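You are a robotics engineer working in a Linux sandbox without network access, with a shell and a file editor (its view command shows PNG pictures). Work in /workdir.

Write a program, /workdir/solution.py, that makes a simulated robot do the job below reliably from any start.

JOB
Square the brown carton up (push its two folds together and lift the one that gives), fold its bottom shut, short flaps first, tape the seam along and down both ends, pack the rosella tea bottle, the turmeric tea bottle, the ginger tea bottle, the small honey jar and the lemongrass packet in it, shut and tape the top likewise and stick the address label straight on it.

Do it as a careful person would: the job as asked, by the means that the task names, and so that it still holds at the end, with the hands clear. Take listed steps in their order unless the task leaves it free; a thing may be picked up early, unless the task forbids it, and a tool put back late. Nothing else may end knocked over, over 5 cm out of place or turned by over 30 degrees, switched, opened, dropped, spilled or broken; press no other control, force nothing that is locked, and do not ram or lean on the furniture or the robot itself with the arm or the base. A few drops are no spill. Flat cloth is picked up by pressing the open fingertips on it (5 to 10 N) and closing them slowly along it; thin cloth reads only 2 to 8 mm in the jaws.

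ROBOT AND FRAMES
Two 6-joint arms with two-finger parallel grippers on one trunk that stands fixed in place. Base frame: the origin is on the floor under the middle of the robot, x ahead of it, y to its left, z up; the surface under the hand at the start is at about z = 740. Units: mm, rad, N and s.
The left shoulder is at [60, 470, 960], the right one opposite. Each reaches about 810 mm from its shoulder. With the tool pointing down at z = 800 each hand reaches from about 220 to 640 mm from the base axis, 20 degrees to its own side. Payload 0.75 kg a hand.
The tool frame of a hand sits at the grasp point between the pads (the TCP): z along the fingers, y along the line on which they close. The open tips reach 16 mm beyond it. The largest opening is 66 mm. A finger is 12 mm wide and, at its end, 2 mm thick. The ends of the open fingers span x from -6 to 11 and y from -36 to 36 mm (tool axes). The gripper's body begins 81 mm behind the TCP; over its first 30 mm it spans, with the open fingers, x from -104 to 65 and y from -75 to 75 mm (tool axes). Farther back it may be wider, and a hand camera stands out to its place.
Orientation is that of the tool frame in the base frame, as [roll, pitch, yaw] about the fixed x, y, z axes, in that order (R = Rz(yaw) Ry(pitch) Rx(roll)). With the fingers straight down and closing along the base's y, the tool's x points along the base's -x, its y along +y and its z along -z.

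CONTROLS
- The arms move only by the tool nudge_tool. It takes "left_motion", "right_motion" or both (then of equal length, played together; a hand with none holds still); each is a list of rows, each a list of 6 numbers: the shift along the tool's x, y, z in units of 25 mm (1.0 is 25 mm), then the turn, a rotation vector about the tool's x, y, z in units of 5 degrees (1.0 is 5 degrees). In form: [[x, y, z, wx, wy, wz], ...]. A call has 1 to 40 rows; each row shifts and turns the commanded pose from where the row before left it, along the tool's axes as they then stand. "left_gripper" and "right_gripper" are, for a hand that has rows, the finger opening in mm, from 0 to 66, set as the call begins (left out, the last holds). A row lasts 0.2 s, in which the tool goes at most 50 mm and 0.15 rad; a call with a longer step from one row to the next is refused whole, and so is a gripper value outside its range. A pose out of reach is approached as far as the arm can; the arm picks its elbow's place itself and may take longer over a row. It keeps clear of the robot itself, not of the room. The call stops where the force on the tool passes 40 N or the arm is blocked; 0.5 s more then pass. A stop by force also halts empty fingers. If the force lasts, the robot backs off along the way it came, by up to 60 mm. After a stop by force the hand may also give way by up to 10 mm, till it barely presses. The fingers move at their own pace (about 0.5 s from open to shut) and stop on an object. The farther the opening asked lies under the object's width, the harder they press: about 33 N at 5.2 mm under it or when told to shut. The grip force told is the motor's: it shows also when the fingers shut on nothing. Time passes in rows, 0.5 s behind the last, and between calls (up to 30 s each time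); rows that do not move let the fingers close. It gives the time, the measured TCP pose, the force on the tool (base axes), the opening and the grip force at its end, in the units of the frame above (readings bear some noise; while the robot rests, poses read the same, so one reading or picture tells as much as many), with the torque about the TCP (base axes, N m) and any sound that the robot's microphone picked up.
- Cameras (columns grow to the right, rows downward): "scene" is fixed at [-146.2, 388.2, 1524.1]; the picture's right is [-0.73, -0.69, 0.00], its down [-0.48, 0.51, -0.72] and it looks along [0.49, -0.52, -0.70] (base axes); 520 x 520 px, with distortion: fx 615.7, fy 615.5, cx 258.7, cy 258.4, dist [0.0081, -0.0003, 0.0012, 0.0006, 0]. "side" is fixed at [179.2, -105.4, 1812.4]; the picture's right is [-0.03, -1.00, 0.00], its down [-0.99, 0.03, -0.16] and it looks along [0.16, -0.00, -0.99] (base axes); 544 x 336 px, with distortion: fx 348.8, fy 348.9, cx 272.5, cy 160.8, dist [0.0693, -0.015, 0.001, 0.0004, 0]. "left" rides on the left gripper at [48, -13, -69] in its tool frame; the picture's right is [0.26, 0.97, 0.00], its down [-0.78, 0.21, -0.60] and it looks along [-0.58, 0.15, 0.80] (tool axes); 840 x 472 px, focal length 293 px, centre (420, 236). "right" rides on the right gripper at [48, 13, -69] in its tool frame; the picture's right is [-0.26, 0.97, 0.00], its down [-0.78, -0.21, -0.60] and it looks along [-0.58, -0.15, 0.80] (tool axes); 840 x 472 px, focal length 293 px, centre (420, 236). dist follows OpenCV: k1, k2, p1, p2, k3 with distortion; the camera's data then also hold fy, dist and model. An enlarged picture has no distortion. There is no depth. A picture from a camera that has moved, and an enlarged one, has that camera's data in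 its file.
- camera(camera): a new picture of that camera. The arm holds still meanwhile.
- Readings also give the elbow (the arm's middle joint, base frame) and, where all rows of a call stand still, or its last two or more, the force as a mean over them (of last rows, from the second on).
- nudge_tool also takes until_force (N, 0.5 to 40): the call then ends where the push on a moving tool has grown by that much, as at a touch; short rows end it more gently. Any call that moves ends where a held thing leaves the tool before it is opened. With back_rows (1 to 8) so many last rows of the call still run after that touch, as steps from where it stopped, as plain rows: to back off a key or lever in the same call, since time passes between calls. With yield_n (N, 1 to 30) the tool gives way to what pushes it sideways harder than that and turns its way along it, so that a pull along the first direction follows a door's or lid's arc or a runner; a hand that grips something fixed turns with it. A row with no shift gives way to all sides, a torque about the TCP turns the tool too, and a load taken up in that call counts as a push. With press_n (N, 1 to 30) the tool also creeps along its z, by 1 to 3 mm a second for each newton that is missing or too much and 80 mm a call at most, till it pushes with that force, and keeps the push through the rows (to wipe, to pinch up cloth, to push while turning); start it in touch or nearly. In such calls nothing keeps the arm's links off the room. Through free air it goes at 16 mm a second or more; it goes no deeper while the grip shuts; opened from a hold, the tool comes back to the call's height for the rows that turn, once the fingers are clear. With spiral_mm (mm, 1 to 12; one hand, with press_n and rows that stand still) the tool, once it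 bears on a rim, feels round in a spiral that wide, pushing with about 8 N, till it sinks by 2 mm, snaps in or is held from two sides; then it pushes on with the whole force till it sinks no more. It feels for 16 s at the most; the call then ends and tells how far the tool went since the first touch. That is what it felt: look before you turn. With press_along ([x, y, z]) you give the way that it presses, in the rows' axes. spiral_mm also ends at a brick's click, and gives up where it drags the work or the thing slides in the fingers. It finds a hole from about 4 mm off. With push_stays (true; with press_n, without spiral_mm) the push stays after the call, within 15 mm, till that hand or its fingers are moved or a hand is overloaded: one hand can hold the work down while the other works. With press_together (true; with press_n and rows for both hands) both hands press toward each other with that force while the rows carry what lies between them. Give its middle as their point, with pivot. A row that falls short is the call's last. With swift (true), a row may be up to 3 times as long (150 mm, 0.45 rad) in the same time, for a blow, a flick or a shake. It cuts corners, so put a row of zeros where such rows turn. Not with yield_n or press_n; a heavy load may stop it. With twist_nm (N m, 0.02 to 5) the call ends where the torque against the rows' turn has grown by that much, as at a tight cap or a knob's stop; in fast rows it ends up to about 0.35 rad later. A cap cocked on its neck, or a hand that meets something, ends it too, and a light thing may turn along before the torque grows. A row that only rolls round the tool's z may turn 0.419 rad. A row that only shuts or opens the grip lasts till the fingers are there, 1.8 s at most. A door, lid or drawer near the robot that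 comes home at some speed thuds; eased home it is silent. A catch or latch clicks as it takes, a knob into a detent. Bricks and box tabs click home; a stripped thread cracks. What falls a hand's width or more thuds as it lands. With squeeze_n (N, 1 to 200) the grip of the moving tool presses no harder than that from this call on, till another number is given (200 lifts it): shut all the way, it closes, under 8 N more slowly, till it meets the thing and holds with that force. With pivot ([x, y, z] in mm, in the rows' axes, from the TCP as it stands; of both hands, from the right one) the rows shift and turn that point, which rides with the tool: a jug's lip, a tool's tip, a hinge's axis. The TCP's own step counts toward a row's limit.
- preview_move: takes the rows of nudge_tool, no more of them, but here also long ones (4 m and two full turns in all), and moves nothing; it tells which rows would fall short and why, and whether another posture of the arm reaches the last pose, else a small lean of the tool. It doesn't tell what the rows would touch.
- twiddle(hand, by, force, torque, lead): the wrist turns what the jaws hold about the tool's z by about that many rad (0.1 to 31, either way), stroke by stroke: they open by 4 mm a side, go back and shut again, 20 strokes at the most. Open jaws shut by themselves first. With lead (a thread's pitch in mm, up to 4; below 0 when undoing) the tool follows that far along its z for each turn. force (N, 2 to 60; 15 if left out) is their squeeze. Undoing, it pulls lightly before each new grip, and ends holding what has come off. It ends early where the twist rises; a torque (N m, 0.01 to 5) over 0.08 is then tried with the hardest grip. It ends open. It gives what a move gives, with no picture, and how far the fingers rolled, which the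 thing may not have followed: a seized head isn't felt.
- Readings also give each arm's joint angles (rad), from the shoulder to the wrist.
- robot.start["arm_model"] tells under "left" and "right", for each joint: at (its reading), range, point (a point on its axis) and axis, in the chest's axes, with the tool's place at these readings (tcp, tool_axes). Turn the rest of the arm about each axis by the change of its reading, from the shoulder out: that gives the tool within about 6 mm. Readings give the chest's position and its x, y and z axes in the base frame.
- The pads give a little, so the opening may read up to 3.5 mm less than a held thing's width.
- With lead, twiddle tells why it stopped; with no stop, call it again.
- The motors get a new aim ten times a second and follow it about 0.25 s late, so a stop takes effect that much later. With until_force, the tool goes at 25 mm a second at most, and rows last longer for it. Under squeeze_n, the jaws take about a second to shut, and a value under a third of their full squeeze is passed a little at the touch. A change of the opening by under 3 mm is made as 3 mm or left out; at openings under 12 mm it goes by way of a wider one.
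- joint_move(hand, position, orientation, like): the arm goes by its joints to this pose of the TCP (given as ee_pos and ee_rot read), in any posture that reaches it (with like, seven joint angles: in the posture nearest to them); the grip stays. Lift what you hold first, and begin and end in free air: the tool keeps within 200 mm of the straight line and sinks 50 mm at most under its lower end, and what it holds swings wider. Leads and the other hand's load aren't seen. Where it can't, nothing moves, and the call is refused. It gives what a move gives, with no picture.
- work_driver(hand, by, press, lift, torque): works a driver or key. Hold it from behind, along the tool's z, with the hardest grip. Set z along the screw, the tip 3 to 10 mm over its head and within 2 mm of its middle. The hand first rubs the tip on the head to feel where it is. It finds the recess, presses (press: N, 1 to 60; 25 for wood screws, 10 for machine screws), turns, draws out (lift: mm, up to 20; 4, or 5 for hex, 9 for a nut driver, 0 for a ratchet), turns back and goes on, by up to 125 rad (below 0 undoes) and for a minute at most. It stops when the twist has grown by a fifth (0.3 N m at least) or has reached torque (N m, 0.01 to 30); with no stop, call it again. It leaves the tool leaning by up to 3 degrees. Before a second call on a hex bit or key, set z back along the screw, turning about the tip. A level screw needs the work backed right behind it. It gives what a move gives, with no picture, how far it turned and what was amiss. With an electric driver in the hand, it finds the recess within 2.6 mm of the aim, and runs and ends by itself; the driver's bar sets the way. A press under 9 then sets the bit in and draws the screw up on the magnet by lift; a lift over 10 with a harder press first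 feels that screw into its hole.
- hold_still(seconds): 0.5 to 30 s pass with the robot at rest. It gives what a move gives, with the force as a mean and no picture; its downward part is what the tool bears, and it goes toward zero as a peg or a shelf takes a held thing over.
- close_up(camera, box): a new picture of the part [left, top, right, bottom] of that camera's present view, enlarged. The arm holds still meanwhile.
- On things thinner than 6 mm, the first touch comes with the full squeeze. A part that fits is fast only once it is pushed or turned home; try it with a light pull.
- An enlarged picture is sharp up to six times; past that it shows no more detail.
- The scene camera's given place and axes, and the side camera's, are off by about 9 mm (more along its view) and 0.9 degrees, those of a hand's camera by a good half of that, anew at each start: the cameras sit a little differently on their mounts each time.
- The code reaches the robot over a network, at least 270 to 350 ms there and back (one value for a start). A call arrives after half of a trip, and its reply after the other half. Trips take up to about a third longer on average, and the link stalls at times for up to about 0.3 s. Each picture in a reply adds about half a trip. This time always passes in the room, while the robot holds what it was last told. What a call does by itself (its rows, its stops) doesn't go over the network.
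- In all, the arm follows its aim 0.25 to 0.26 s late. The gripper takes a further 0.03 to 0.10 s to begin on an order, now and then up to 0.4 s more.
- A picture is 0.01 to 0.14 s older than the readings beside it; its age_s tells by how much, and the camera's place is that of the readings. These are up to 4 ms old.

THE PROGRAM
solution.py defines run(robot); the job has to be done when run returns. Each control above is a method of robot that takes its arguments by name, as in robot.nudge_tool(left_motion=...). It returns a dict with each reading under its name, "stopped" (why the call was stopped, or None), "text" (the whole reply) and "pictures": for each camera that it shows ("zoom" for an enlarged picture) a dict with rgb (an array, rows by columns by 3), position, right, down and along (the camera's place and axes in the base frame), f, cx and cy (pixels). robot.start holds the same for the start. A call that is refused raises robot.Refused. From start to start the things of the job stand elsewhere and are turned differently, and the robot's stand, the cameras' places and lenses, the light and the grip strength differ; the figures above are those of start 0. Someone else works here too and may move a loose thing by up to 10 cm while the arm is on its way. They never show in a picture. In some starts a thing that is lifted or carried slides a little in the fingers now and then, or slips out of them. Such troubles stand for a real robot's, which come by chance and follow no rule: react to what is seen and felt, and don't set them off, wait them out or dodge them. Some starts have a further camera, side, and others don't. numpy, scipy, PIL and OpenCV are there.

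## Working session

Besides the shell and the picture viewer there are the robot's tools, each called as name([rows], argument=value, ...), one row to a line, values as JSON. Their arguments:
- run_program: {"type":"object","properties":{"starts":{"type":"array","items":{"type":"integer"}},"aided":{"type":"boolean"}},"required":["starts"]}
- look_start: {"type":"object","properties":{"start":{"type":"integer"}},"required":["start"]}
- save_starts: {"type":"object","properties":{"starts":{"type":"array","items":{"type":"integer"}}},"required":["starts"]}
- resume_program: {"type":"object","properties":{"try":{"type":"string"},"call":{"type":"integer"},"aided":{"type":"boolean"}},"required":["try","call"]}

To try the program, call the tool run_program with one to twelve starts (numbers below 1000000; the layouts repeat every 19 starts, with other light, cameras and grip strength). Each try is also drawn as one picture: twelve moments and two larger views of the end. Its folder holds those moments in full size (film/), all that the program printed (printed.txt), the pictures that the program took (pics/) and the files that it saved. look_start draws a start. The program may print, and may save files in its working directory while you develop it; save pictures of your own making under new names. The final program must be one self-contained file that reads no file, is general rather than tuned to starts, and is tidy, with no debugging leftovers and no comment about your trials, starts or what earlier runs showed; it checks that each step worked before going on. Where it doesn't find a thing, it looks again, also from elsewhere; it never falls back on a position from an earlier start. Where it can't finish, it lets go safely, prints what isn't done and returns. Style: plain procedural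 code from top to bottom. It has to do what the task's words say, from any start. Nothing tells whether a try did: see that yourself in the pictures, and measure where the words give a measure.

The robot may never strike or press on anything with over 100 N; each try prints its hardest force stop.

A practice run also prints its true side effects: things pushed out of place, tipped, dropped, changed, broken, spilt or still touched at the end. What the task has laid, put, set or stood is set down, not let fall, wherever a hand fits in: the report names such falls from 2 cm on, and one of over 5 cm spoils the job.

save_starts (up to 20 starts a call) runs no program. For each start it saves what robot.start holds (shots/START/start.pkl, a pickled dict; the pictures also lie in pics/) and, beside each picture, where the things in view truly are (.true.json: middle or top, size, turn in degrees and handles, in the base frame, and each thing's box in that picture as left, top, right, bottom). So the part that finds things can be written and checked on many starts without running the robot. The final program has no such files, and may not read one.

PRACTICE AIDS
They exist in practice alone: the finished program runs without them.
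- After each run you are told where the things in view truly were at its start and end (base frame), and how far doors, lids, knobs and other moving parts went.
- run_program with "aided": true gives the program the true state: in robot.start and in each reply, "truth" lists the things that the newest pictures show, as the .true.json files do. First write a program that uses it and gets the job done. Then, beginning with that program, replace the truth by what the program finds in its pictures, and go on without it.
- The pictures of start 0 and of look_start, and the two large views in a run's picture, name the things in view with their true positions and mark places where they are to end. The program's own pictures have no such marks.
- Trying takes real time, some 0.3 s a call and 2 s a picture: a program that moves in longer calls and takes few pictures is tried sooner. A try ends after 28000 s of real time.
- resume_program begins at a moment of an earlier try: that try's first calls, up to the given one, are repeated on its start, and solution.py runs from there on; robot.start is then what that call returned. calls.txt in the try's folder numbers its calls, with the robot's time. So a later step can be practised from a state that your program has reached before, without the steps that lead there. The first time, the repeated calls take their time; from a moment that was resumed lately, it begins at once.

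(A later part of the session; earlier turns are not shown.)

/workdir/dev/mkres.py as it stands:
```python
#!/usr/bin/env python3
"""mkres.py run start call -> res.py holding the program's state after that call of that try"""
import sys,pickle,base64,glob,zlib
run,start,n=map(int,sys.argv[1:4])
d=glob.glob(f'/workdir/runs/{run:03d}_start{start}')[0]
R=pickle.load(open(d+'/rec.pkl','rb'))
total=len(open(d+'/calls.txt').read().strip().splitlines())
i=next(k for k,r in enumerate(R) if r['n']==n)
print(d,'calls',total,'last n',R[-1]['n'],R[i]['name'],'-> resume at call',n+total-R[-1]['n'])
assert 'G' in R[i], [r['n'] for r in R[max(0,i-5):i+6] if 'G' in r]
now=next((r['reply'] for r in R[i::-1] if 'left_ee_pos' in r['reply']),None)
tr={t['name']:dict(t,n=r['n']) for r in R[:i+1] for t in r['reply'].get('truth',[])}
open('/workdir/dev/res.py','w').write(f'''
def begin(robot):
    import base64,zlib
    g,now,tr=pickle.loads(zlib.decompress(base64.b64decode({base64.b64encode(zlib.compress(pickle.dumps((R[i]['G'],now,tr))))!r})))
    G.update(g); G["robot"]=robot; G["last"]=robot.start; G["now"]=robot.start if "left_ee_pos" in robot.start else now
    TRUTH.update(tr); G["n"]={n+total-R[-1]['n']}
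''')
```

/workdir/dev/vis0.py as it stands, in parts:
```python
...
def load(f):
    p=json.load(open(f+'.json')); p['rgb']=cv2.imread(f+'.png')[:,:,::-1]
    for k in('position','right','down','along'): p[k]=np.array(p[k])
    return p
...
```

View /workdir/runs/086_start34/film.png

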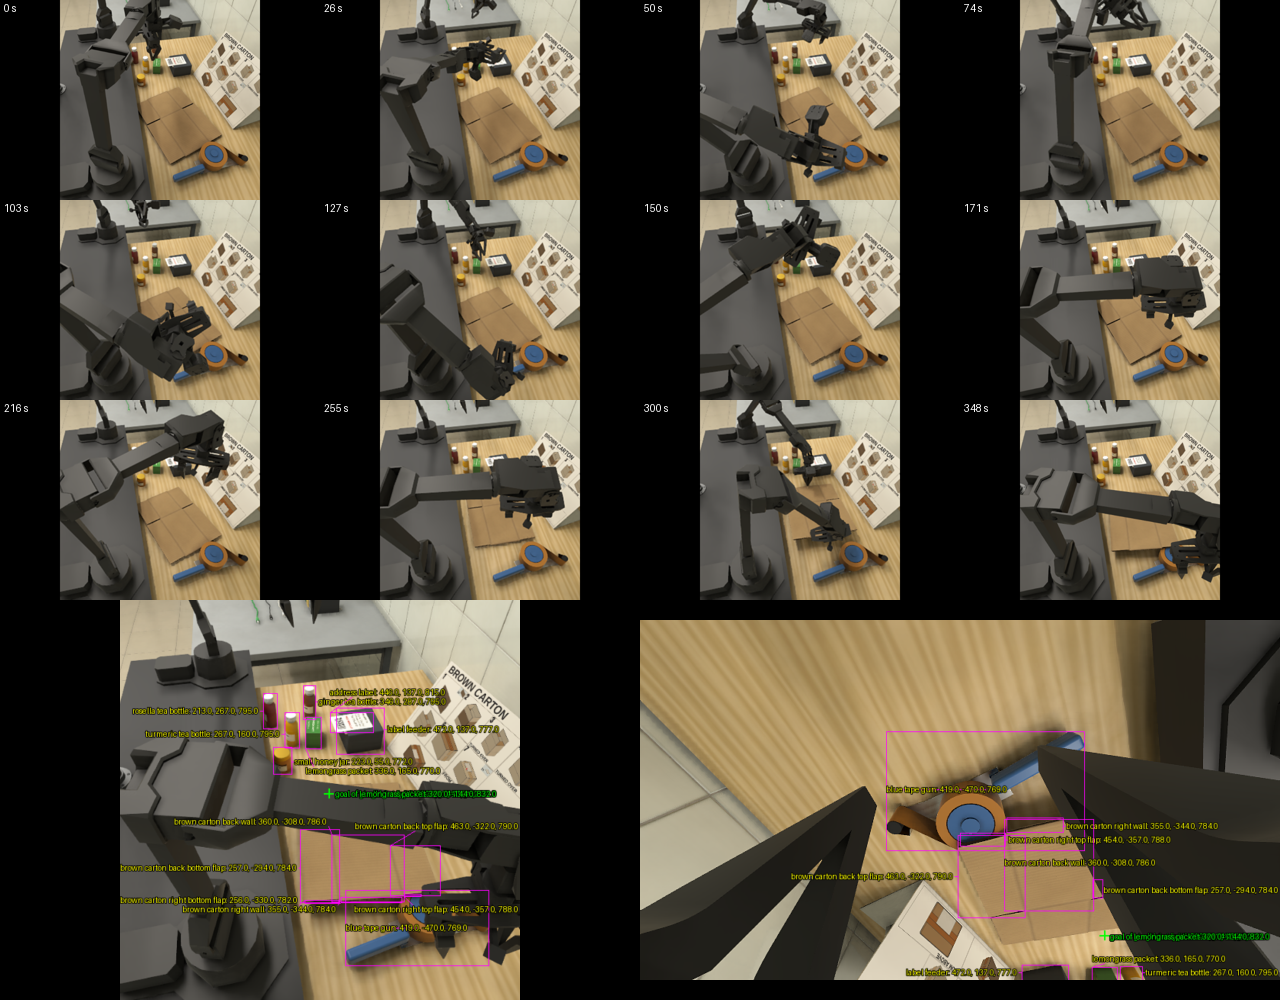

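```bash
cd /workdir/dev; sed -n 1,245p s2.py
```

```text
CORNER = (-6, 0, 16)
# Opening of the tube and tilt of its lowest wall, lean of the left and the right hand (degrees), squeeze (N), share of the way made.
SQUEEZE = ((30, 4, 18, 22, 14, 0.13), (45, 6, 28, 20, 11, 0.33), (60, 6, 40, 20, 8, 0.57), (75, 6, 46, 20, 6, 0.8), (84, 4, 50, 20, 5, 1))
OVERBEND = 136
# As the tube is bent past square and eased back: its opening, and the right fingertip's lead (mm) and push (N), leftward and upward.
BEND_OVER = ((88, (0, 0), (4, -12)), (100, (0, 0), (3, -12)), (115, (8, 5), (2, -7)), (128, (12, 3), (1, -6)), (OVERBEND, (5, 0), (0, -9)),
             (116, (6, 0), (0, -3)), (102, (4, 0), (0, -1)), (92, (2, 0), (0, 0)))
WALLS, STILTS, UPRIGHT = 131, 207, 138


def folds(opening, tilt):
    """The left and the right fold in the flat carton's frame."""
    a, c = rad(tilt), rad(opening - tilt)
    return np.array([0, 220 * math.cos(a) - 110, 220 * math.sin(a)]), np.array([0, -150 * math.cos(c) - 110, 150 * math.sin(c)])


def fold_hands(F, points, leans, turn):
    """Both hands, fingers shut, with their leading corners at two points of the carton's frame."""
    return [F @ tip_at(p, down(heading, rad(lean)), CORNER) for p, lean, heading in zip(points, leans, (rad(turn - 90), rad(90)))]


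def lying_frame(F, shear):
    """The rim's frame of the opened tube that lies in the flat carton's frame F."""
    return F @ pose([-WALLS / 2, 78.5 * math.sin(rad(shear)), 78.5 * math.cos(rad(shear))], Ry(-math.pi / 2))


def tube_balls(B, shear):
    panels = panels_of(B, shear, (0, 0, 0, 0), STILTS)
    return np.array([[*(a + (b - a) * u + (c - a) * v), 3] for a, b, c, _ in panels for u in np.linspace(0, 1, 9) for v in np.linspace(0, 1, 5)])


def flat_balls(F):
    points = grid((-140, 141), (-260, 111), 8, 20).reshape(-1, 3) + [0, 5, 0]
    return np.c_[at(F, points), np.full(len(points), 6)]


def fixtures():
    return obstacles("table", "flat", "carton", "inside", *GOODS)


def overbent_balls(F):
    return tube_balls(lying_frame(F, OVERBEND - 88), OVERBEND - 88)


def opened_poses(F0, F1, turn):
    """Both hands' poses from the flat carton in F0 to the opened tube in F1."""
    first = fold_hands(F0, ([0, 115, 2], [0, -270, 2]), (12, 22), turn)
    later = [fold_hands(blend(F0, F1, share), folds(opening, tilt), leans, turn) for opening, tilt, *leans, _, share in SQUEEZE]
    return list(zip([raised(T, 60) for T in first], first, *later))


def pinch_pose(B, tilt=0, back=0):
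    """The left hand on the free edge of the upper long flap."""
    R = Ry(rad(tilt)) @ axes([0, -math.sin(rad(40)), -math.cos(rad(40))], Y)
    return B @ pose([76.8, 45, 65], R) @ pose([0, 0, -back])


def tipped(B, degrees):
    """The lying tube's frame when it is tipped over its far lower edge."""
    edge = B @ pose([-78.5, 0, -STILTS])
    return edge @ pose([0, 0, 0], Ry(rad(degrees))) @ inv(edge) @ B


def standing_path(B):
    """The tube's frames from tipped up to standing at the work place, with the most room that the left arm's reach allows."""
    middle, best = pose([0, 0, -WALLS / 2]), (-1000, None)
    first, last, yaw = tipped(B, 25) @ middle, raised(G["work"], STILTS) @ middle, math.atan2(-B[0, 1], B[1, 1])
    for lift, late in itertools.product((0, 75), (1, 2, 4, 0.5)):
        path = []
        for s in np.linspace(0, 1, 13)[1:]:
            tip = rad(25 + 65 * min(1, s * 1.2))
            C = pose(blend(first, last, s)[:3, 3], Rz(yaw + (heading_of(G["work"]) - yaw) * s ** late) @ Ry(tip - math.pi / 2))
            C[2, 3] = TABLE + 141.5 * math.sin(tip) + 78.5 * math.cos(tip) + 18 + lift * min(1, 4 * s, 4 - 4 * s)
            wrist = at(pinch_pose(C @ inv(middle)), [0, 0, -HAND]) - SHOULDER["left"]
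            C[:2, 3] -= unit(wrist[:2]) * max(0, np.linalg.norm(wrist[:2]) - math.sqrt(594 ** 2 - wrist[2] ** 2))
            path.append(C @ inv(middle))
        room = min(distance(np.vstack([tube_balls(C, 0) for C in path]), fixtures()), room_for("left", [pinch_pose(C) for C in path], 4, fixtures()))
        best = max(best, (min(room, 25) - lift / 15, path), key=lambda b: b[0])
    note("standing room", round(best[0], 1))  #D
    return best[1]


def squaring_plan():
    """Where the flat carton is best opened, where the tube is to end, and how the left hand is turned for it."""
    solids, nearest, ends, starts = fixtures(), max(322, G["table"]["near"] + 95), [], []
    for x in nearest + np.array([0, 15, 30]):
        for y in range(-290, -209, 10):
            for turn in (0, 15, 30):
                F = pose([x, y, TABLE])
                left, right = opened_poses(F, F, turn)
                room = min(room_for("left", left[-1:], 0, solids), room_for("right", right[-1:], 0, solids),
                           distance(overbent_balls(F), solids),
                           room_for("left", [pinch_pose(lying_frame(shifted(F, [0, -10, 0]), -4), 25, back) for back in (0, 50)], 36, solids) + 10)
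                ends.append((min(room, 20) - turn / 15 - abs(y + 240) / 20 - (x - nearest) / 30, F, turn))
    _, F1, turn = max(ends, key=lambda e: e[0])
    for x in nearest + np.arange(-5, 80, 10):
        for y in range(-250, -69, 10):
            F = pose([x, y, TABLE])
            room = min(flat_room(F, F1, turn), 2 + min(flat_room(shifted(F, d), F1, turn) for d in ([8, -8, 0], [0, 10, 0])))
            starts.append((min(room, 20) - abs(x - F1[0, 3]) / 20 - np.linalg.norm(F[:3, 3] - G["flat"][:3, 3]) / 40, F))
    note("plan", round(max(e[0] for e in ends), 1), round(max(s[0] for s in starts), 1), show_frame(max(starts, key=lambda s: s[0])[1]), show_frame(F1), turn)  #D
    return max(starts, key=lambda s: s[0])[1], F1, turn


def flat_room(F0, F1, turn):
    solids, (left, right) = fixtures(), opened_poses(F0, F1, turn)
    return min(distance(flat_balls(F0), solids) + 4, room_for("left", left[:4], 0, solids), room_for("right", right[:4], 0, solids))


def drag_path(F, goal):
    """Frames through which the flat carton slides to the goal in two legs; it only turns while it slides crosswise."""
    solids, best = fixtures(), (-1000, None)
    need = 450 * abs(wrapped(heading_of(goal) - heading_of(F)))
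    for shift in grid((-90, 91), (-90, 91), 0, 22.5).reshape(-1, 3):
        via = shifted(blend(F, goal, 0.5), shift)
        across = np.abs([(via - F)[:3, 3] @ F[:3, 0], (goal - via)[:3, 3] @ goal[:3, 0]]) + 1
        via[:3, :3] = blend(F, goal, across[0] / across.sum())[:3, :3]
        path = [blend(a, b, t) for a, b in ((F, via), (via, goal)) for t in (0.25, 0.5, 0.75, 1)]
        room = min(distance(np.vstack([flat_balls(C) for C in path[1:]]), solids), at(via, [0, -75, 0])[0] - G["table"]["near"] - 70)
        best = max(best, (min(room, 15) - max(0, need - across.sum()) / 15 - np.linalg.norm(shift) / 50, path), key=lambda b: b[0])
    return best[1]


def busy_balls(plan):
    """Balls that cover the room which opening the carton, standing it up and working on it take."""
    F0, F1, turn = plan
    F, B = G["flat"], raised(G["work"], UPRIGHT)
    path = [] if fit_to_open(F, plan) else drag_path(F, F0)
    left = list(opened_poses(F0 if path else F, F1, turn)[0]) + [pivot_pose(raised(G["work"], 92), back) for back in (0, 35)]
    balls = [flat_balls(C) for C in path] + [arm_balls("left", ik("left", T), 0) for T in left]
    balls += [tube_balls(C, 0) for C in standing_path(lying_frame(shifted(F1, [0, 15, 0]), 0))] + [overbent_balls(shifted(F1, [0, 15, 0]))]
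    return np.vstack(balls + [[(*at(B, [120, y, -70]), 45) for y in range(-100, 101, 40)]])


def fit_to_open(F, plan):
    _, F1, turn = plan
    return abs(heading_of(F)) < rad(8) and -32 < F[0, 3] - F1[0, 3] < 80 and flat_room(F, F1, turn) > min(8, flat_room(*plan) - 5)


def look_for_flat():
    rest()
    sought(find_flat, "flat carton", views_of(at(G["flat"], [0, -75, 0]), 300))
    audit_carton("flat")  #D


def drag(leg):
    """Slide the flat carton through these frames under the right hand's open fingertips, set where it trails round as it should."""
    F = G["flat"]
    across, turn = (leg[-1] - F)[:3, 3] @ leg[1][:3, 0], wrapped(heading_of(leg[-1]) - heading_of(F))
    offs = sorted((-140, -100, -55, 0, 50, 95, 145), key=lambda off: abs(turn + across * off / (off ** 2 + 60000)) + abs(off) / 5000)
    points = [[0, off - 75, min(9, 11 + off / 21)] for off in offs]
    holds_ = [tip_at(p, F[:3, :3].T @ down(bearing("right", at(leg[1], p)))) for p in points]
    D = max(holds_, key=lambda D: min(8, room_for("right", [C @ D for C in [F] + leg], 66, obstacles("table", "flat"))))
    note("drag", show_frame(F), show_frame(leg[-1]), round(across), D[1, 3].round())  #D
    go("right", raised(F @ D, 50), 66)
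    mv("right", raised(F @ D, 13), step=12)
    mv("right", F @ D, step=3)
    D = raised(D, (tool("right") - F @ D)[2, 3])
    mv("right", F @ D, push=-10 * Z, rest=3)
    way = ((leg[-1] - F) @ D)[:3, 3]
    mv("right", [C @ D for C in leg], push=4.5 * way / max(10, np.linalg.norm(way)) - 10 * Z, step=6, turn=0.03)
    st("dragged", ["right"])  #D
    rel("right", [0, 0, 0], rest=2)
    rel("right", [0, 0, 60], step=10)
    lay_flat(leg[-1])


def touch(hand, T):
    """Lower bit by bit onto the table, which is expected near pose T; returns the pose in which the hand lies on it."""
    mv(hand, raised(T, 20), step=15)
    mv(hand, raised(T, 11), step=3)
    free = (tool(hand) - G["aim"][hand])[2, 3]
    for height in range(9, -6, -2):
        mv(hand, raised(T, height))
        if (tool(hand) - G["aim"][hand])[2, 3] > free + 2.4:
            break
    st(f"touch {height} {tool(hand)[2, 3] - T[2, 3]:.1f}", [hand])  #D
    return raised(T, tool(hand)[2, 3] - T[2, 3])


def open_tube(F1, turn):
    """Push the two folds together, lift the right one, and bend the tube past square so that it stays so."""
    F, R = G["flat"], G["flat"][:3, :3]
    left, right = fold_hands(F, ([0, 115, 0], [0, -270, 0]), (12, 22), turn)
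    go("left", raised(left, 60), 0)
    go("right", raised(right, 60), 0)
    left, right = raised(touch("left", left), -2), raised(touch("right", right), 3)
    right = shifted(right, settle("right", shifted(right, R @ [0, 5, 0]), tolerance=0.6) + R @ [0, 22, 0])
    mv("right", right, step=3)
    for push in (9, 18):
        move(left, right, push={"left": R @ [0, -0.85 * push, -7], "right": R @ [0, push, 0]}, rest=2)
    mv("right", shifted(right, R @ [0, 3, 35]), push=R @ [0, 18, 0], step=3)
    st("lifted"); cs()  #D
    offsets = np.array([at(inv(F) @ tool(hand), CORNER) for hand in SHOULDER]) - folds(16.4, 0)
    if abs(offsets[0, 1] - offsets[1, 1] - 4) > 14:
        raise Trouble("the fingertips did not catch the carton's folds")
    for opening, tilt, *leans, push, share in SQUEEZE:
        left, right = fold_hands(blend(F, F1, share), offsets + folds(opening, tilt), leans, turn)
        squeeze = unit(at(left, CORNER) - at(right, CORNER)) * push
        move(left, right, push={"left": -squeeze, "right": squeeze}, step=8, turn=0.04)
        st(opening); cs()  #D
    for opening, lead, push in BEND_OVER:
        if opening == 100:
            rel("left", [0, 30, 40], step=10)
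            rel("left", [0, 75, 110], step=15)
        with contextlib.suppress(Trouble):
            right = fold_hands(F1, offsets + folds(opening, 0) + [0, *lead], (50, 20), turn)[1]
            mv("right", right, push=[0, *push], step=8 - 4 * (opening == OVERBEND))
        st(opening, ["right"]); cs()  #D
    rel("right", [0, -25, 25], step=8)
    del G["room"]["flat"]
    place_carton(B=lying_frame(shifted(F1, offsets.mean(0) * [1, 1, 0] + 26 * Y), -4), shear=-4, flaps=(0, 0, 0, 0), depth=STILTS)


def views_from_above(ends, out):
    """Pictures of the carton that the right hand takes from over its ends, and those of the fixed cameras."""
    B, views = G["carton"]["B"], []
    top = max(np.vstack(panels_of(**G["carton"]))[:, 2].max() + 45, B[2, 3] + 110)
    for side in ends:
        heading = math.atan2(-side * B[1, 1], -side * B[0, 1])
        poses = [pose([*at(B, [0, (out - k * 4) * side, 0])[:2], top], down(heading, rad(6 - k * 2))) for k in range(12)]
        go("right", next((T for T in poses if room_for("right", [T], 66, G["room"]["board"]) > 20), poses[-1]), 66)
        views.append(picture("right"))
    return views + views_of(at(B, [0, 0, -50]), 240, ())


def look_at_carton(span, flap_span=0, out=85):
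    """Measure the opened carton anew, in ever wider searches if it is not where it should be; returns the views."""
    views, believed, best = views_from_above((1, -1), out), dict(G["carton"]), (0, None)
    keep("carton", views)  #D
    near = [(span, (0, 0, 0), 0), (45, (0, 0, 0), 0), (45, (0, 0, 0), -14), (60, (0, 0, 22), 0), (60, (0, 0, -22), 0), (100, (0, 0, 0), 0)]
    far = [(50, (x, y, turn), 0) for turn in (0, 25, -25, 50, -50, 75, -75) for x in (0, 70, -70) for y in (0, 70, -70)]
    for k, (search, shift, shear) in enumerate(near + far):
        if best[0] > (0.45 if k < len(near) else 0.36):
            break
        place_carton(**dict(believed, B=nudged(believed["B"], shift), shear=believed["shear"] + shear))
        score = fit_carton(views, search, flap_span)
        if score > best[0] + 0.01:
            best = score, dict(G["carton"])
            audit_carton(f"carton {score:.2f}")  #D
    place_carton(**best[1] if best[0] > 0.33 else believed)
    if best[0] <= 0.33:
        raise Trouble("the carton is not seen in the shape that it should have")
```

```bash
cd /workdir/dev; for d in ../runs/08[236]_start*; do echo -n "${d: -11} "; grep -A3 "^lifted" $d/log.txt | sed -E 's/#[0-9]+ t=[0-9]+//; s/g=0.0//g; s/C=\[[^]]*\]//; s/ +/ /g; s/\|[lr] \[[^]]*\]//g; s/(fb|ft|bb|bt|lb|lt|rb|rt|rw)=-?[0-9]+//g' | tr '\n' ' ' | cut -c1-210; grep -h "^touch" $d/log.txt | head -2 | awk '{printf " t%s/%s",$2,$3}'; echo; done | paste - - | sed -E 's/ +/ /g'; sed -n 246,315p s2.py
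```

```text
082_start10 lifted e=[1 3 2] F=[-1 18 3] e=[-1 2 0] F=[ 1 -16 -4] -90.5/0 lw=15 30 e=[ -4 1 -14] F=[ 22 -15 -10] e=[-1 0 0] F=[ -1 -12 -2] -89.5/0 lw=24 	 t-3/1.2 t1/4.6
082_start13 lifted e=[5 3 2] F=[ 5 11 12] e=[-1 -1 0] F=[ -1 -19 -2] -91.4/0 lw=14 30 e=[ -2 3 -14] F=[ 22 -16 -11] e=[-2 1 -1] F=[ -1 -13 -3] -90.4/0 lw=23 	 t-1/1.3 t1/3.2
082_start15 lifted e=[-1 1 2] F=[ 0 19 8] e=[-2 3 0] F=[ -1 -16 -5] -88.9/0 lw=15 30 e=[0 1 0] F=[ 7 5 -6] e=[1 1 1] F=[ 4 -12 -1] -88.9/4 lw=29 	 t-1/1.6 t-1/3.3
082_start17 lifted e=[1 1 2] F=[-2 21 10] e=[-2 2 -1] F=[ 0 -16 -4] -91.1/0 lw=14 30 e=[ -3 3 -14] F=[ 22 -24 -11] e=[0 2 1] F=[ -1 -13 -3] -91.1/0 lw=24 	 t1/3.4 t1/5.1
082_start18 lifted e=[0 1 2] F=[-1 19 6] e=[-2 3 0] F=[ -3 -15 -4] -95.9/0 lw=15 30 e=[ 0 3 -14] F=[ 24 -20 -11] e=[-2 2 0] F=[ -2 -12 -3] -95.9/0 lw=24 	 t-1/1.6 t-1/3.4
082_start21 lifted e=[4 0 2] F=[ 2 12 14] e=[-1 1 1] F=[ 2 -17 -3] -89.9/0 lw=15 30 e=[ -3 1 -14] F=[ 20 -19 -10] e=[-1 0 1] F=[ 2 -14 -1] -89.9/0 lw=25 	 t5/3.5 t3/5.6
/082_start3 lifted e=[ 1 -1 3] F=[ 1 14 12] e=[0 2 0] F=[ 1 -16 -4] -90.7/0 lw=15 30 e=[ -2 3 -14] F=[ 23 -20 -10] e=[ 1 2 -1] F=[ 6 -12 -2] -89.7/0 lw=24 	 t1/3.0 t1/5.1
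/082_start4 lifted e=[1 0 2] F=[ 2 9 15] e=[-1 2 -1] F=[ -1 -16 -4] -89.2/0 lw=14 30 e=[ -3 3 -14] F=[ 16 -14 -10] e=[ 0 2 -1] F=[ 0 -12 -1] -89.2/0 lw=24 	 t1/2.2 t-1/2.9
/082_start5 lifted e=[-3 -1 2] F=[ 9 -3 2] e=[-3 4 0] F=[ 0 -16 -4] -88.1/0 lw=15 30 e=[ -1 3 -14] F=[ 17 -22 -9] e=[1 1 1] F=[ 6 -14 -2] -88.1/0 lw=25 	 t-1/2.2 t3/5.5
/082_start6 lifted e=[1 1 2] F=[-4 23 16] e=[-1 0 0] F=[ -2 -19 -4] -87.5/0 lw=15 30 e=[ -2 3 -13] F=[ 12 -7 -14] e=[0 3 2] F=[ 3 -12 -3] -87.5/0 lw=25 	 t1/2.5 t3/5.6
/082_start7 lifted e=[-2 3 2] F=[-3 20 1] e=[-1 3 1] F=[ -2 -16 -4] -97.8/0 lw=15 30 e=[2 3 4] F=[13 3 -6] e=[-2 3 0] F=[ 0 -11 -3] -96.8/5 lw=30 	 t-1/2.6 t1/5.0
/082_start9 lifted e=[1 4 2] F=[-2 22 1] e=[-2 3 -1] F=[ -1 -16 -4] -90.7/0 lw=15 30 e=[ -1 2 -14] F=[ 19 -16 -10] e=[-1 1 0] F=[ -1 -14 -2] -90.7/0 lw=24 	 t-1/2.2 t1/4.9
083_start13 lifted e=[5 2 2] F=[-1 20 16] e=[-1 -3 1] F=[ -1 -21 -1] -92.3/0 lw=15 30 e=[ -3 2 -14] F=[ 24 -19 -10] e=[-2 1 0] F=[ -2 -12 -2] -92.3/0 lw=24 	 t-1/0.6 t1/3.1
083_start20 lifted e=[-2 0 2] F=[5 7 2] e=[-1 3 0] F=[ -1 -16 -4] -89.2/0 lw=15 30 e=[ 0 4 -14] F=[ 19 -13 -11] e=[-1 3 1] F=[ 7 -13 0] -89.2/0 lw=25 	 t-3/1.6 t1/4.6
083_start27 lifted e=[ 2 -2 2] F=[-6 28 15] e=[ 0 3 -1] F=[ 3 -16 -3] -88.3/0 lw=15 30 e=[ -3 3 -14] F=[ 18 -20 -12] e=[0 2 0] F=[ -1 -13 -4] -88.3/0 lw=24 	 t-1/0.6 t3/5.9
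083_start30 lifted e=[ 0 -1 2] F=[-1 17 13] e=[-1 2 0] F=[ 2 -17 -4] -85.6/0 lw=15 30 e=[ -4 1 -14] F=[ 18 -21 -10] e=[2 1 1] F=[ 7 -14 -1] -85.6/0 lw=25 	 t3/2.6 t3/6.5
083_start31 lifted e=[-2 0 2] F=[ 3 10 3] e=[-2 4 -1] F=[ 0 -14 -5] -87.9/0 lw=14 30 e=[ -4 2 -11] F=[ 12 -2 -13] e=[1 1 0] F=[ 6 -12 -2] -87.9/1 lw=25 	 t-1/2.8 t1/5.0
083_start33 lifted e=[-1 -1 2] F=[ 4 10 0] e=[-2 3 1] F=[ -1 -17 -4] -89.7/0 lw=15 30 e=[-1 2 -2] F=[ 0 16 -7] e=[-2 2 0] F=[ -1 -13 -2] -89.7/3 lw=28 	 t-1/1.9 t3/5.0
083_start35 lifted e=[0 0 2] F=[-4 24 10] e=[-2 4 1] F=[ -1 -15 -4] -91.9/0 lw=15 30 e=[ -2 2 -14] F=[ 22 -22 -12] e=[0 2 2] F=[ 5 -13 -2] -91.9/0 lw=26 	 t1/3.2 t1/5.3
083_start37 lifted e=[2 1 2] F=[-2 27 16] e=[-1 1 0] F=[ -1 -18 -6] -96.9/2 lw=11 30 e=[ 3 6 -14] F=[ 22 -16 -10] e=[-3 2 -1] F=[ -3 -12 -4] -96.9/3 lw=17 	 t-1/1.0 t1/3.4
083_start38 lifted e=[0 0 2] F=[6 6 4] e=[0 2 0] F=[ -1 -16 -5] -90/0 lw=15 30 e=[ 0 3 -13] F=[ 14 -9 -13] e=[0 3 1] F=[ 0 -12 -2] -90/0 lw=25 	 t1/3.9 t3/6.2
083_start40 lifted e=[3 1 2] F=[ 0 18 13] e=[-1 0 0] F=[ 0 -18 -3] -90.8/0 lw=15 30 e=[ -3 2 -14] F=[ 20 -19 -12] e=[-3 1 -1] F=[ 2 -13 -1] -89.8/0 lw=24 	 t3/2.9 t1/5.4
/083_start6 lifted e=[2 0 2] F=[-5 21 16] e=[0 1 1] F=[ 0 -18 -3] -86.5/0 lw=15 30 e=[ -2 3 -14] F=[ 13 -6 -12] e=[0 3 1] F=[ 0 -12 -1] -86.5/0 lw=25 	 t3/2.6 t1/5.5
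/083_start9 lifted e=[5 1 2] F=[ 8 8 16] e=[0 0 0] F=[ -2 -19 -3] -91.6/0 lw=15 30 e=[ -2 3 -14] F=[ 20 -20 -11] e=[ 0 2 -1] F=[ -1 -13 -2] -91.6/0 lw=24 	 t1/1.5 t1/4.2
086_start22 lifted e=[3 0 2] F=[ 2 18 15] e=[0 2 1] F=[ -1 -16 -4] -96.7/0 lw=15 30 e=[ -2 3 -14] F=[ 24 -18 -13] e=[ 0 2 -1] F=[ -2 -12 -3] -95.7/0 lw=24 	 t3/2.5 t1/5.5
086_start23 lifted e=[0 0 2] F=[-5 25 16] e=[-1 2 1] F=[ 1 -15 -3] -88.3/0 lw=16 30 e=[ -2 2 -14] F=[ 15 -14 -13] e=[-2 2 1] F=[ 1 -12 -1] -88.3/0 lw=26 	 t-1/0.8 t-1/2.8
086_start24 lifted e=[ 1 -2 2] F=[ 3 9 11] e=[-2 2 -1] F=[ 1 -17 -4] -89.9/0 lw=14 30 e=[ -1 4 -14] F=[ 18 -20 -12] e=[-1 2 0] F=[ 5 -14 -2] -89.9/0 lw=24 	 t1/2.7 t1/5.0
086_start26 lifted e=[-3 2 2] F=[ 2 16 0] e=[-2 3 0] F=[ -2 -15 -5] -98/0 lw=15 30 e=[ 0 4 -10] F=[ 18 -4 -12] e=[-1 3 1] F=[ 0 -12 -3] -96/1 lw=26 	 t-1/2.1 t1/4.3
086_start29 lifted e=[0 3 2] F=[ 4 11 3] e=[-1 2 0] F=[ 0 -17 -4] -89.3/0 lw=14 30 e=[ -6 2 -14] F=[ 20 -17 -10] e=[1 1 0] F=[ 6 -14 -1] -88.3/0 lw=24 	 t-5/-1.0 t-1/3.3
086_start32 lifted e=[4 4 2] F=[ 0 20 11] e=[-2 0 0] F=[ -1 -19 -2] -91.5/0 lw=14 30 e=[ -2 2 -14] F=[ 22 -15 -10] e=[-2 1 0] F=[ -2 -12 -2] -91.5/0 lw=24 	 t1/3.4 t1/4.7
086_start34 lifted e=[-1 0 2] F=[ 4 14 3] e=[-2 2 0] F=[ -2 -17 -6] -92.1/6 30 e=[ 1 7 -14] F=[ 15 -3 -13] e=[1 1 0] F=[ 5 -13 -3] -91.1/10 	 t-1/2.4 t1/5.7
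086_start36 lifted e=[3 0 2] F=[ 1 17 14] e=[-1 0 0] F=[ 0 -18 -3] -91/0 lw=14 30 e=[ -3 3 -14] F=[ 19 -18 -12] e=[-1 1 0] F=[ -2 -13 -2] -90/0 lw=24 	 t1/2.9 t1/4.4
086_start46 lifted e=[-2 -1 2] F=[7 4 3] e=[-1 4 1] F=[ 1 -15 -4] -88.2/0 lw=15 30 e=[ -4 2 -14] F=[ 17 -22 -12] e=[-1 1 0] F=[ 0 -12 -2] -87.2/0 lw=25 	 t-3/-0.2 t1/5.2
086_start50 lifted e=[-2 1 2] F=[-2 19 9] e=[-2 5 1] F=[ 2 -15 -4] -89.9/0 lw=16 30 e=[ -1 4 -14] F=[ 17 -8 -13] e=[-1 4 1] F=[ 6 -13 -2] -88.9/0 lw=26 	 t-1/1.7 t1/4.4
086_start52 lifted e=[-2 0 2] F=[ 2 14 4] e=[-2 4 0] F=[ 0 -15 -5] -89.8/0 lw=15 30 e=[ 0 2 -1] F=[ 3 12 -7] e=[0 2 1] F=[ 3 -13 0] -89.8/4 lw=29 	 t-3/0.3 t1/3.7
086_start54 lifted e=[-1 0 2] F=[11 -3 1] e=[0 3 1] F=[ 0 -16 -4] -92.9/0 lw=15 30 e=[ -1 3 -14] F=[ 22 -22 -11] e=[0 1 0] F=[ 2 -14 -3] -91.9/0 lw=25 	 t1/4.2 t3/6.7
    if k > len(near):
        fit_carton(views, 25, flap_span)
    return views


def square_up():
    plan = squaring_plan()
    for _ in range(10):
        make_room(busy_balls(plan))
        try:
            if not fit_to_open(G["flat"], plan):
                path = drag_path(G["flat"], plan[0])
                drag(path[:4])
                drag(path[4:])
                look_for_flat()
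                continue
            open_tube(*plan[1:])
        except Trouble as why:
            report(why)
            withdraw(*SHOULDER)
            look_for_flat()
            continue
        rest("right", "left")
        look_at_carton(25)
        return
    raise Trouble("the carton does not open")


def lift_tube():
    """Pinch the upper bottom flap, turn the tube upright and set it on its top flaps at the work place."""
    B, goal = G["carton"]["B"], raised(G["work"], STILTS)
    path = standing_path(B)
    make_room(np.vstack([tube_balls(C, 0) for C in path]), 5)
    rest("right")
    go("left", pinch_pose(B, 25, 50), 36)
    mv("left", pinch_pose(B, 25), step=8)
    rel("left", [0, 0, 0], grip=0, rest=5, squeeze_n=12)
    st("pinch", ["left"]); cs()  #D
    mv("left", pinch_pose(tipped(B, 6), 19), step=3)
    mv("left", [pinch_pose(tipped(B, a), 25 - a) for a in (10, 15, 20, 25)], step=8, grip=0, squeeze_n=200)
    st("tipped", ["left"]); spy()  #D
    if not 0.8 < gap("left") < 7:
        raise Trouble("the flap is not in the jaws")
    G["load"]["left"] = (1.1, [0, 0, 110])
    mv("left", [pinch_pose(C) for C in path], step=12, turn=0.07)
    st("carried", ["left"]); spy()  #D
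    place_carton(B=goal, shear=G["carton"]["shear"] - 3)
    mv("left", pinch_pose(raised(goal, 10)), step=8)
    mv("left", pinch_pose(raised(goal, -1)), step=4)


def stand_up():
    for _ in range(4):
        try:
            lift_tube()
        except Trouble as why:
            report(why)
        G["load"]["left"] = None
        set_grip("left", 30, squeeze_n=200)
        mv("left", G["aim"]["left"] @ pose([0, 0, -55]), step=10)
        rest("left")
        look_at_carton(25, 15)
        if G["carton"]["B"][2, 2] > 0.9:
            return
    raise Trouble("the carton does not stand up")


def pivot_pose(C, back=0):
    """The left hand's shut fingertips on the axis about which the carton is turned over."""
    return C @ tip_at([78.5 + back, 0, 10], down(rad(205), rad(52)), (2, 0, 15))
```

```bash
cd /workdir/dev; python3 - <<'EOF'
import pickle,numpy as np,glob,re
for d in ('086_start34','083_start37','086_start22','086_start52'):
    n=int(re.search(r'lifted #(\d+)',open(f'/workdir/runs/{d}/log.txt').read()).group(1))
    R=pickle.load(open(f'/workdir/runs/{d}/rec.pkl','rb'))
    print(d)
    for r in R:
        if n-4<=r['n']<=n+2:
            t={x['name']:x for x in r['reply'].get('truth',[])}
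            c=t.get('brown carton',{}); w=t.get('brown carton left wall',{}); rw=t.get('brown carton right wall',{})
            print(' ',r['n'],r['reply']['left_ee_pos'],r['reply']['right_ee_pos'],r['reply']['right_contact_force'],c.get('centre'),c.get('tilt'),w.get('now'),rw.get('centre'))
EOF
./mkres.py 86 34 139
```

```text
086_start34
  136 [374.0, 19.6, 755.9] [364.7, -382.0, 761.2] [1.8, -0.2, 3.2] [371.0, -105.0, 742.0] 0 2.0 [367.0, -290.0, 744.0]
  137 [374.0, 19.7, 755.9] [362.0, -367.2, 760.0] [-3.4, -1.2, 2.9] [372.0, -100.0, 742.0] 0 2.0 [367.0, -285.0, 744.0]
  138 [372.9, 21.4, 756.1] [363.3, -364.0, 760.5] [-1.7, -7.5, 3.4] [372.0, -96.0, 742.0] 0 2.0 [367.0, -282.0, 744.0]
  139 [373.2, 20.6, 755.6] [362.1, -363.7, 758.9] [-2.8, -18.6, 2.6] [372.0, -97.0, 742.0] 0 2.0 [367.0, -282.0, 746.0]
  140 [373.6, 21.0, 755.6] [361.6, -361.3, 795.6] [-1.9, -16.8, -5.7] [371.0, -96.0, 753.0] 6 2.0 [366.0, -280.0, 776.0]
  141 [368.7, 11.2, 755.5] [358.5, -368.6, 818.7] [4.7, -13.1, -2.6] [367.0, -106.0, 761.0] 10 2.0 [363.0, -289.0, 794.0]
  142 [362.7, -8.8, 755.4] [353.7, -383.5, 847.2] [0.9, -17.0, 0.5] [363.0, -126.0, 770.0] 14 2.0 [358.0, -305.0, 817.0]
083_start37
  226 [358.1, -86.6, 758.7] [319.2, -475.3, 764.7] [2.1, -0.6, 1.1] [347.0, -200.0, 742.0] 0 2.0 [323.0, -384.0, 744.0]
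  227 [358.1, -86.6, 758.7] [319.0, -458.4, 765.4] [2.6, -1.7, -3.3] [349.0, -193.0, 742.0] 0 2.0 [324.0, -377.0, 744.0]
  228 [362.9, -87.8, 758.7] [319.2, -458.4, 765.5] [0.1, -10.5, -2.9] [349.0, -193.0, 742.0] 0 2.0 [324.0, -377.0, 744.0]
  229 [362.5, -86.8, 758.7] [319.2, -457.4, 765.7] [0.1, -19.4, -4.0] [349.0, -192.0, 742.0] 0 2.0 [324.0, -376.0, 744.0]
  230 [363.4, -86.5, 758.6] [316.5, -452.0, 799.2] [-0.8, -17.8, -6.5] [349.0, -191.0, 745.0] 2 10.6 [323.0, -373.0, 764.0]
  231 [363.1, -83.8, 759.8] [316.1, -446.1, 821.9] [-2.8, -11.5, -4.5] [349.0, -191.0, 749.0] 3 16.6 [324.0, -371.0, 778.0]
  232 [356.4, -88.9, 761.1] [321.4, -435.7, 851.5] [-2.7, -9.9, -1.5] [344.0, -202.0, 743.0] 1 37.4 [325.0, -372.0, 787.0]
086_start22
  204 [380.6, -50.6, 758.8] [340.7, -446.9, 762.5] [4.3, -0.9, -1.0] [371.0, -172.0, 742.0] 0 2.0 [348.0, -355.0, 744.0]
  205 [380.6, -50.6, 758.8] [342.3, -432.2, 762.9] [2.4, -2.0, -1.8] [371.0, -165.0, 742.0] 0 2.0 [349.0, -349.0, 744.0]
  206 [385.0, -51.9, 759.1] [342.7, -431.6, 762.5] [2.3, -10.3, -4.7] [371.0, -164.0, 742.0] 0 2.0 [349.0, -348.0, 744.0]
  207 [385.5, -51.5, 759.2] [342.7, -430.7, 763.4] [-2.3, -19.9, -4.1] [372.0, -164.0, 742.0] 0 2.0 [349.0, -348.0, 744.0]
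  208 [386.7, -51.1, 759.1] [341.2, -424.3, 797.9] [-1.2, -15.9, -4.4] [372.0, -163.0, 742.0] 0 14.9 [348.0, -345.0, 761.0]
  209 [377.8, -55.4, 759.6] [341.7, -422.6, 820.9] [-2.1, -12.2, -3.4] [365.0, -169.0, 742.0] 0 24.3 [346.0, -348.0, 773.0]
  210 [368.5, -65.8, 759.8] [341.3, -418.7, 849.6] [-1.7, -10.6, -1.4] [359.0, -183.0, 743.0] 1 37.5 [345.0, -353.0, 787.0]
086_start52
  156 [321.2, 52.0, 753.8] [326.6, -345.3, 762.6] [-0.6, 0.9, -2.4] [328.0, -70.0, 742.0] 0 2.0 [327.0, -255.0, 744.0]
  157 [321.2, 52.0, 753.8] [327.7, -329.9, 761.6] [-3.1, -2.3, 3.2] [328.0, -63.0, 742.0] 0 2.0 [327.0, -249.0, 744.0]
  158 [321.4, 52.0, 753.8] [326.8, -327.0, 762.0] [-3.0, -9.0, 2.4] [328.0, -61.0, 742.0] 0 2.0 [327.0, -246.0, 744.0]
  159 [321.8, 52.3, 753.8] [327.6, -326.6, 762.1] [-3.9, -17.9, 3.0] [327.0, -60.0, 742.0] 0 2.0 [328.0, -245.0, 744.0]
  160 [321.8, 52.6, 753.8] [325.8, -321.5, 797.9] [0.0, -15.4, -5.0] [327.0, -60.0, 742.0] 0 15.4 [328.0, -243.0, 762.0]
  161 [320.2, 33.7, 766.3] [326.2, -332.6, 821.7] [2.6, -12.6, -0.1] [327.0, -80.0, 749.0] 4 28.9 [328.0, -259.0, 774.0]
  162 [321.0, 0.1, 775.3] [327.2, -348.3, 851.3] [0.0, -9.1, 0.1] [330.0, -114.0, 755.0] 7 45.3 [327.0, -284.0, 789.0]
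/workdir/runs/086_start34 calls 171 last n 171 nudge_tool -> resume at call 139
```

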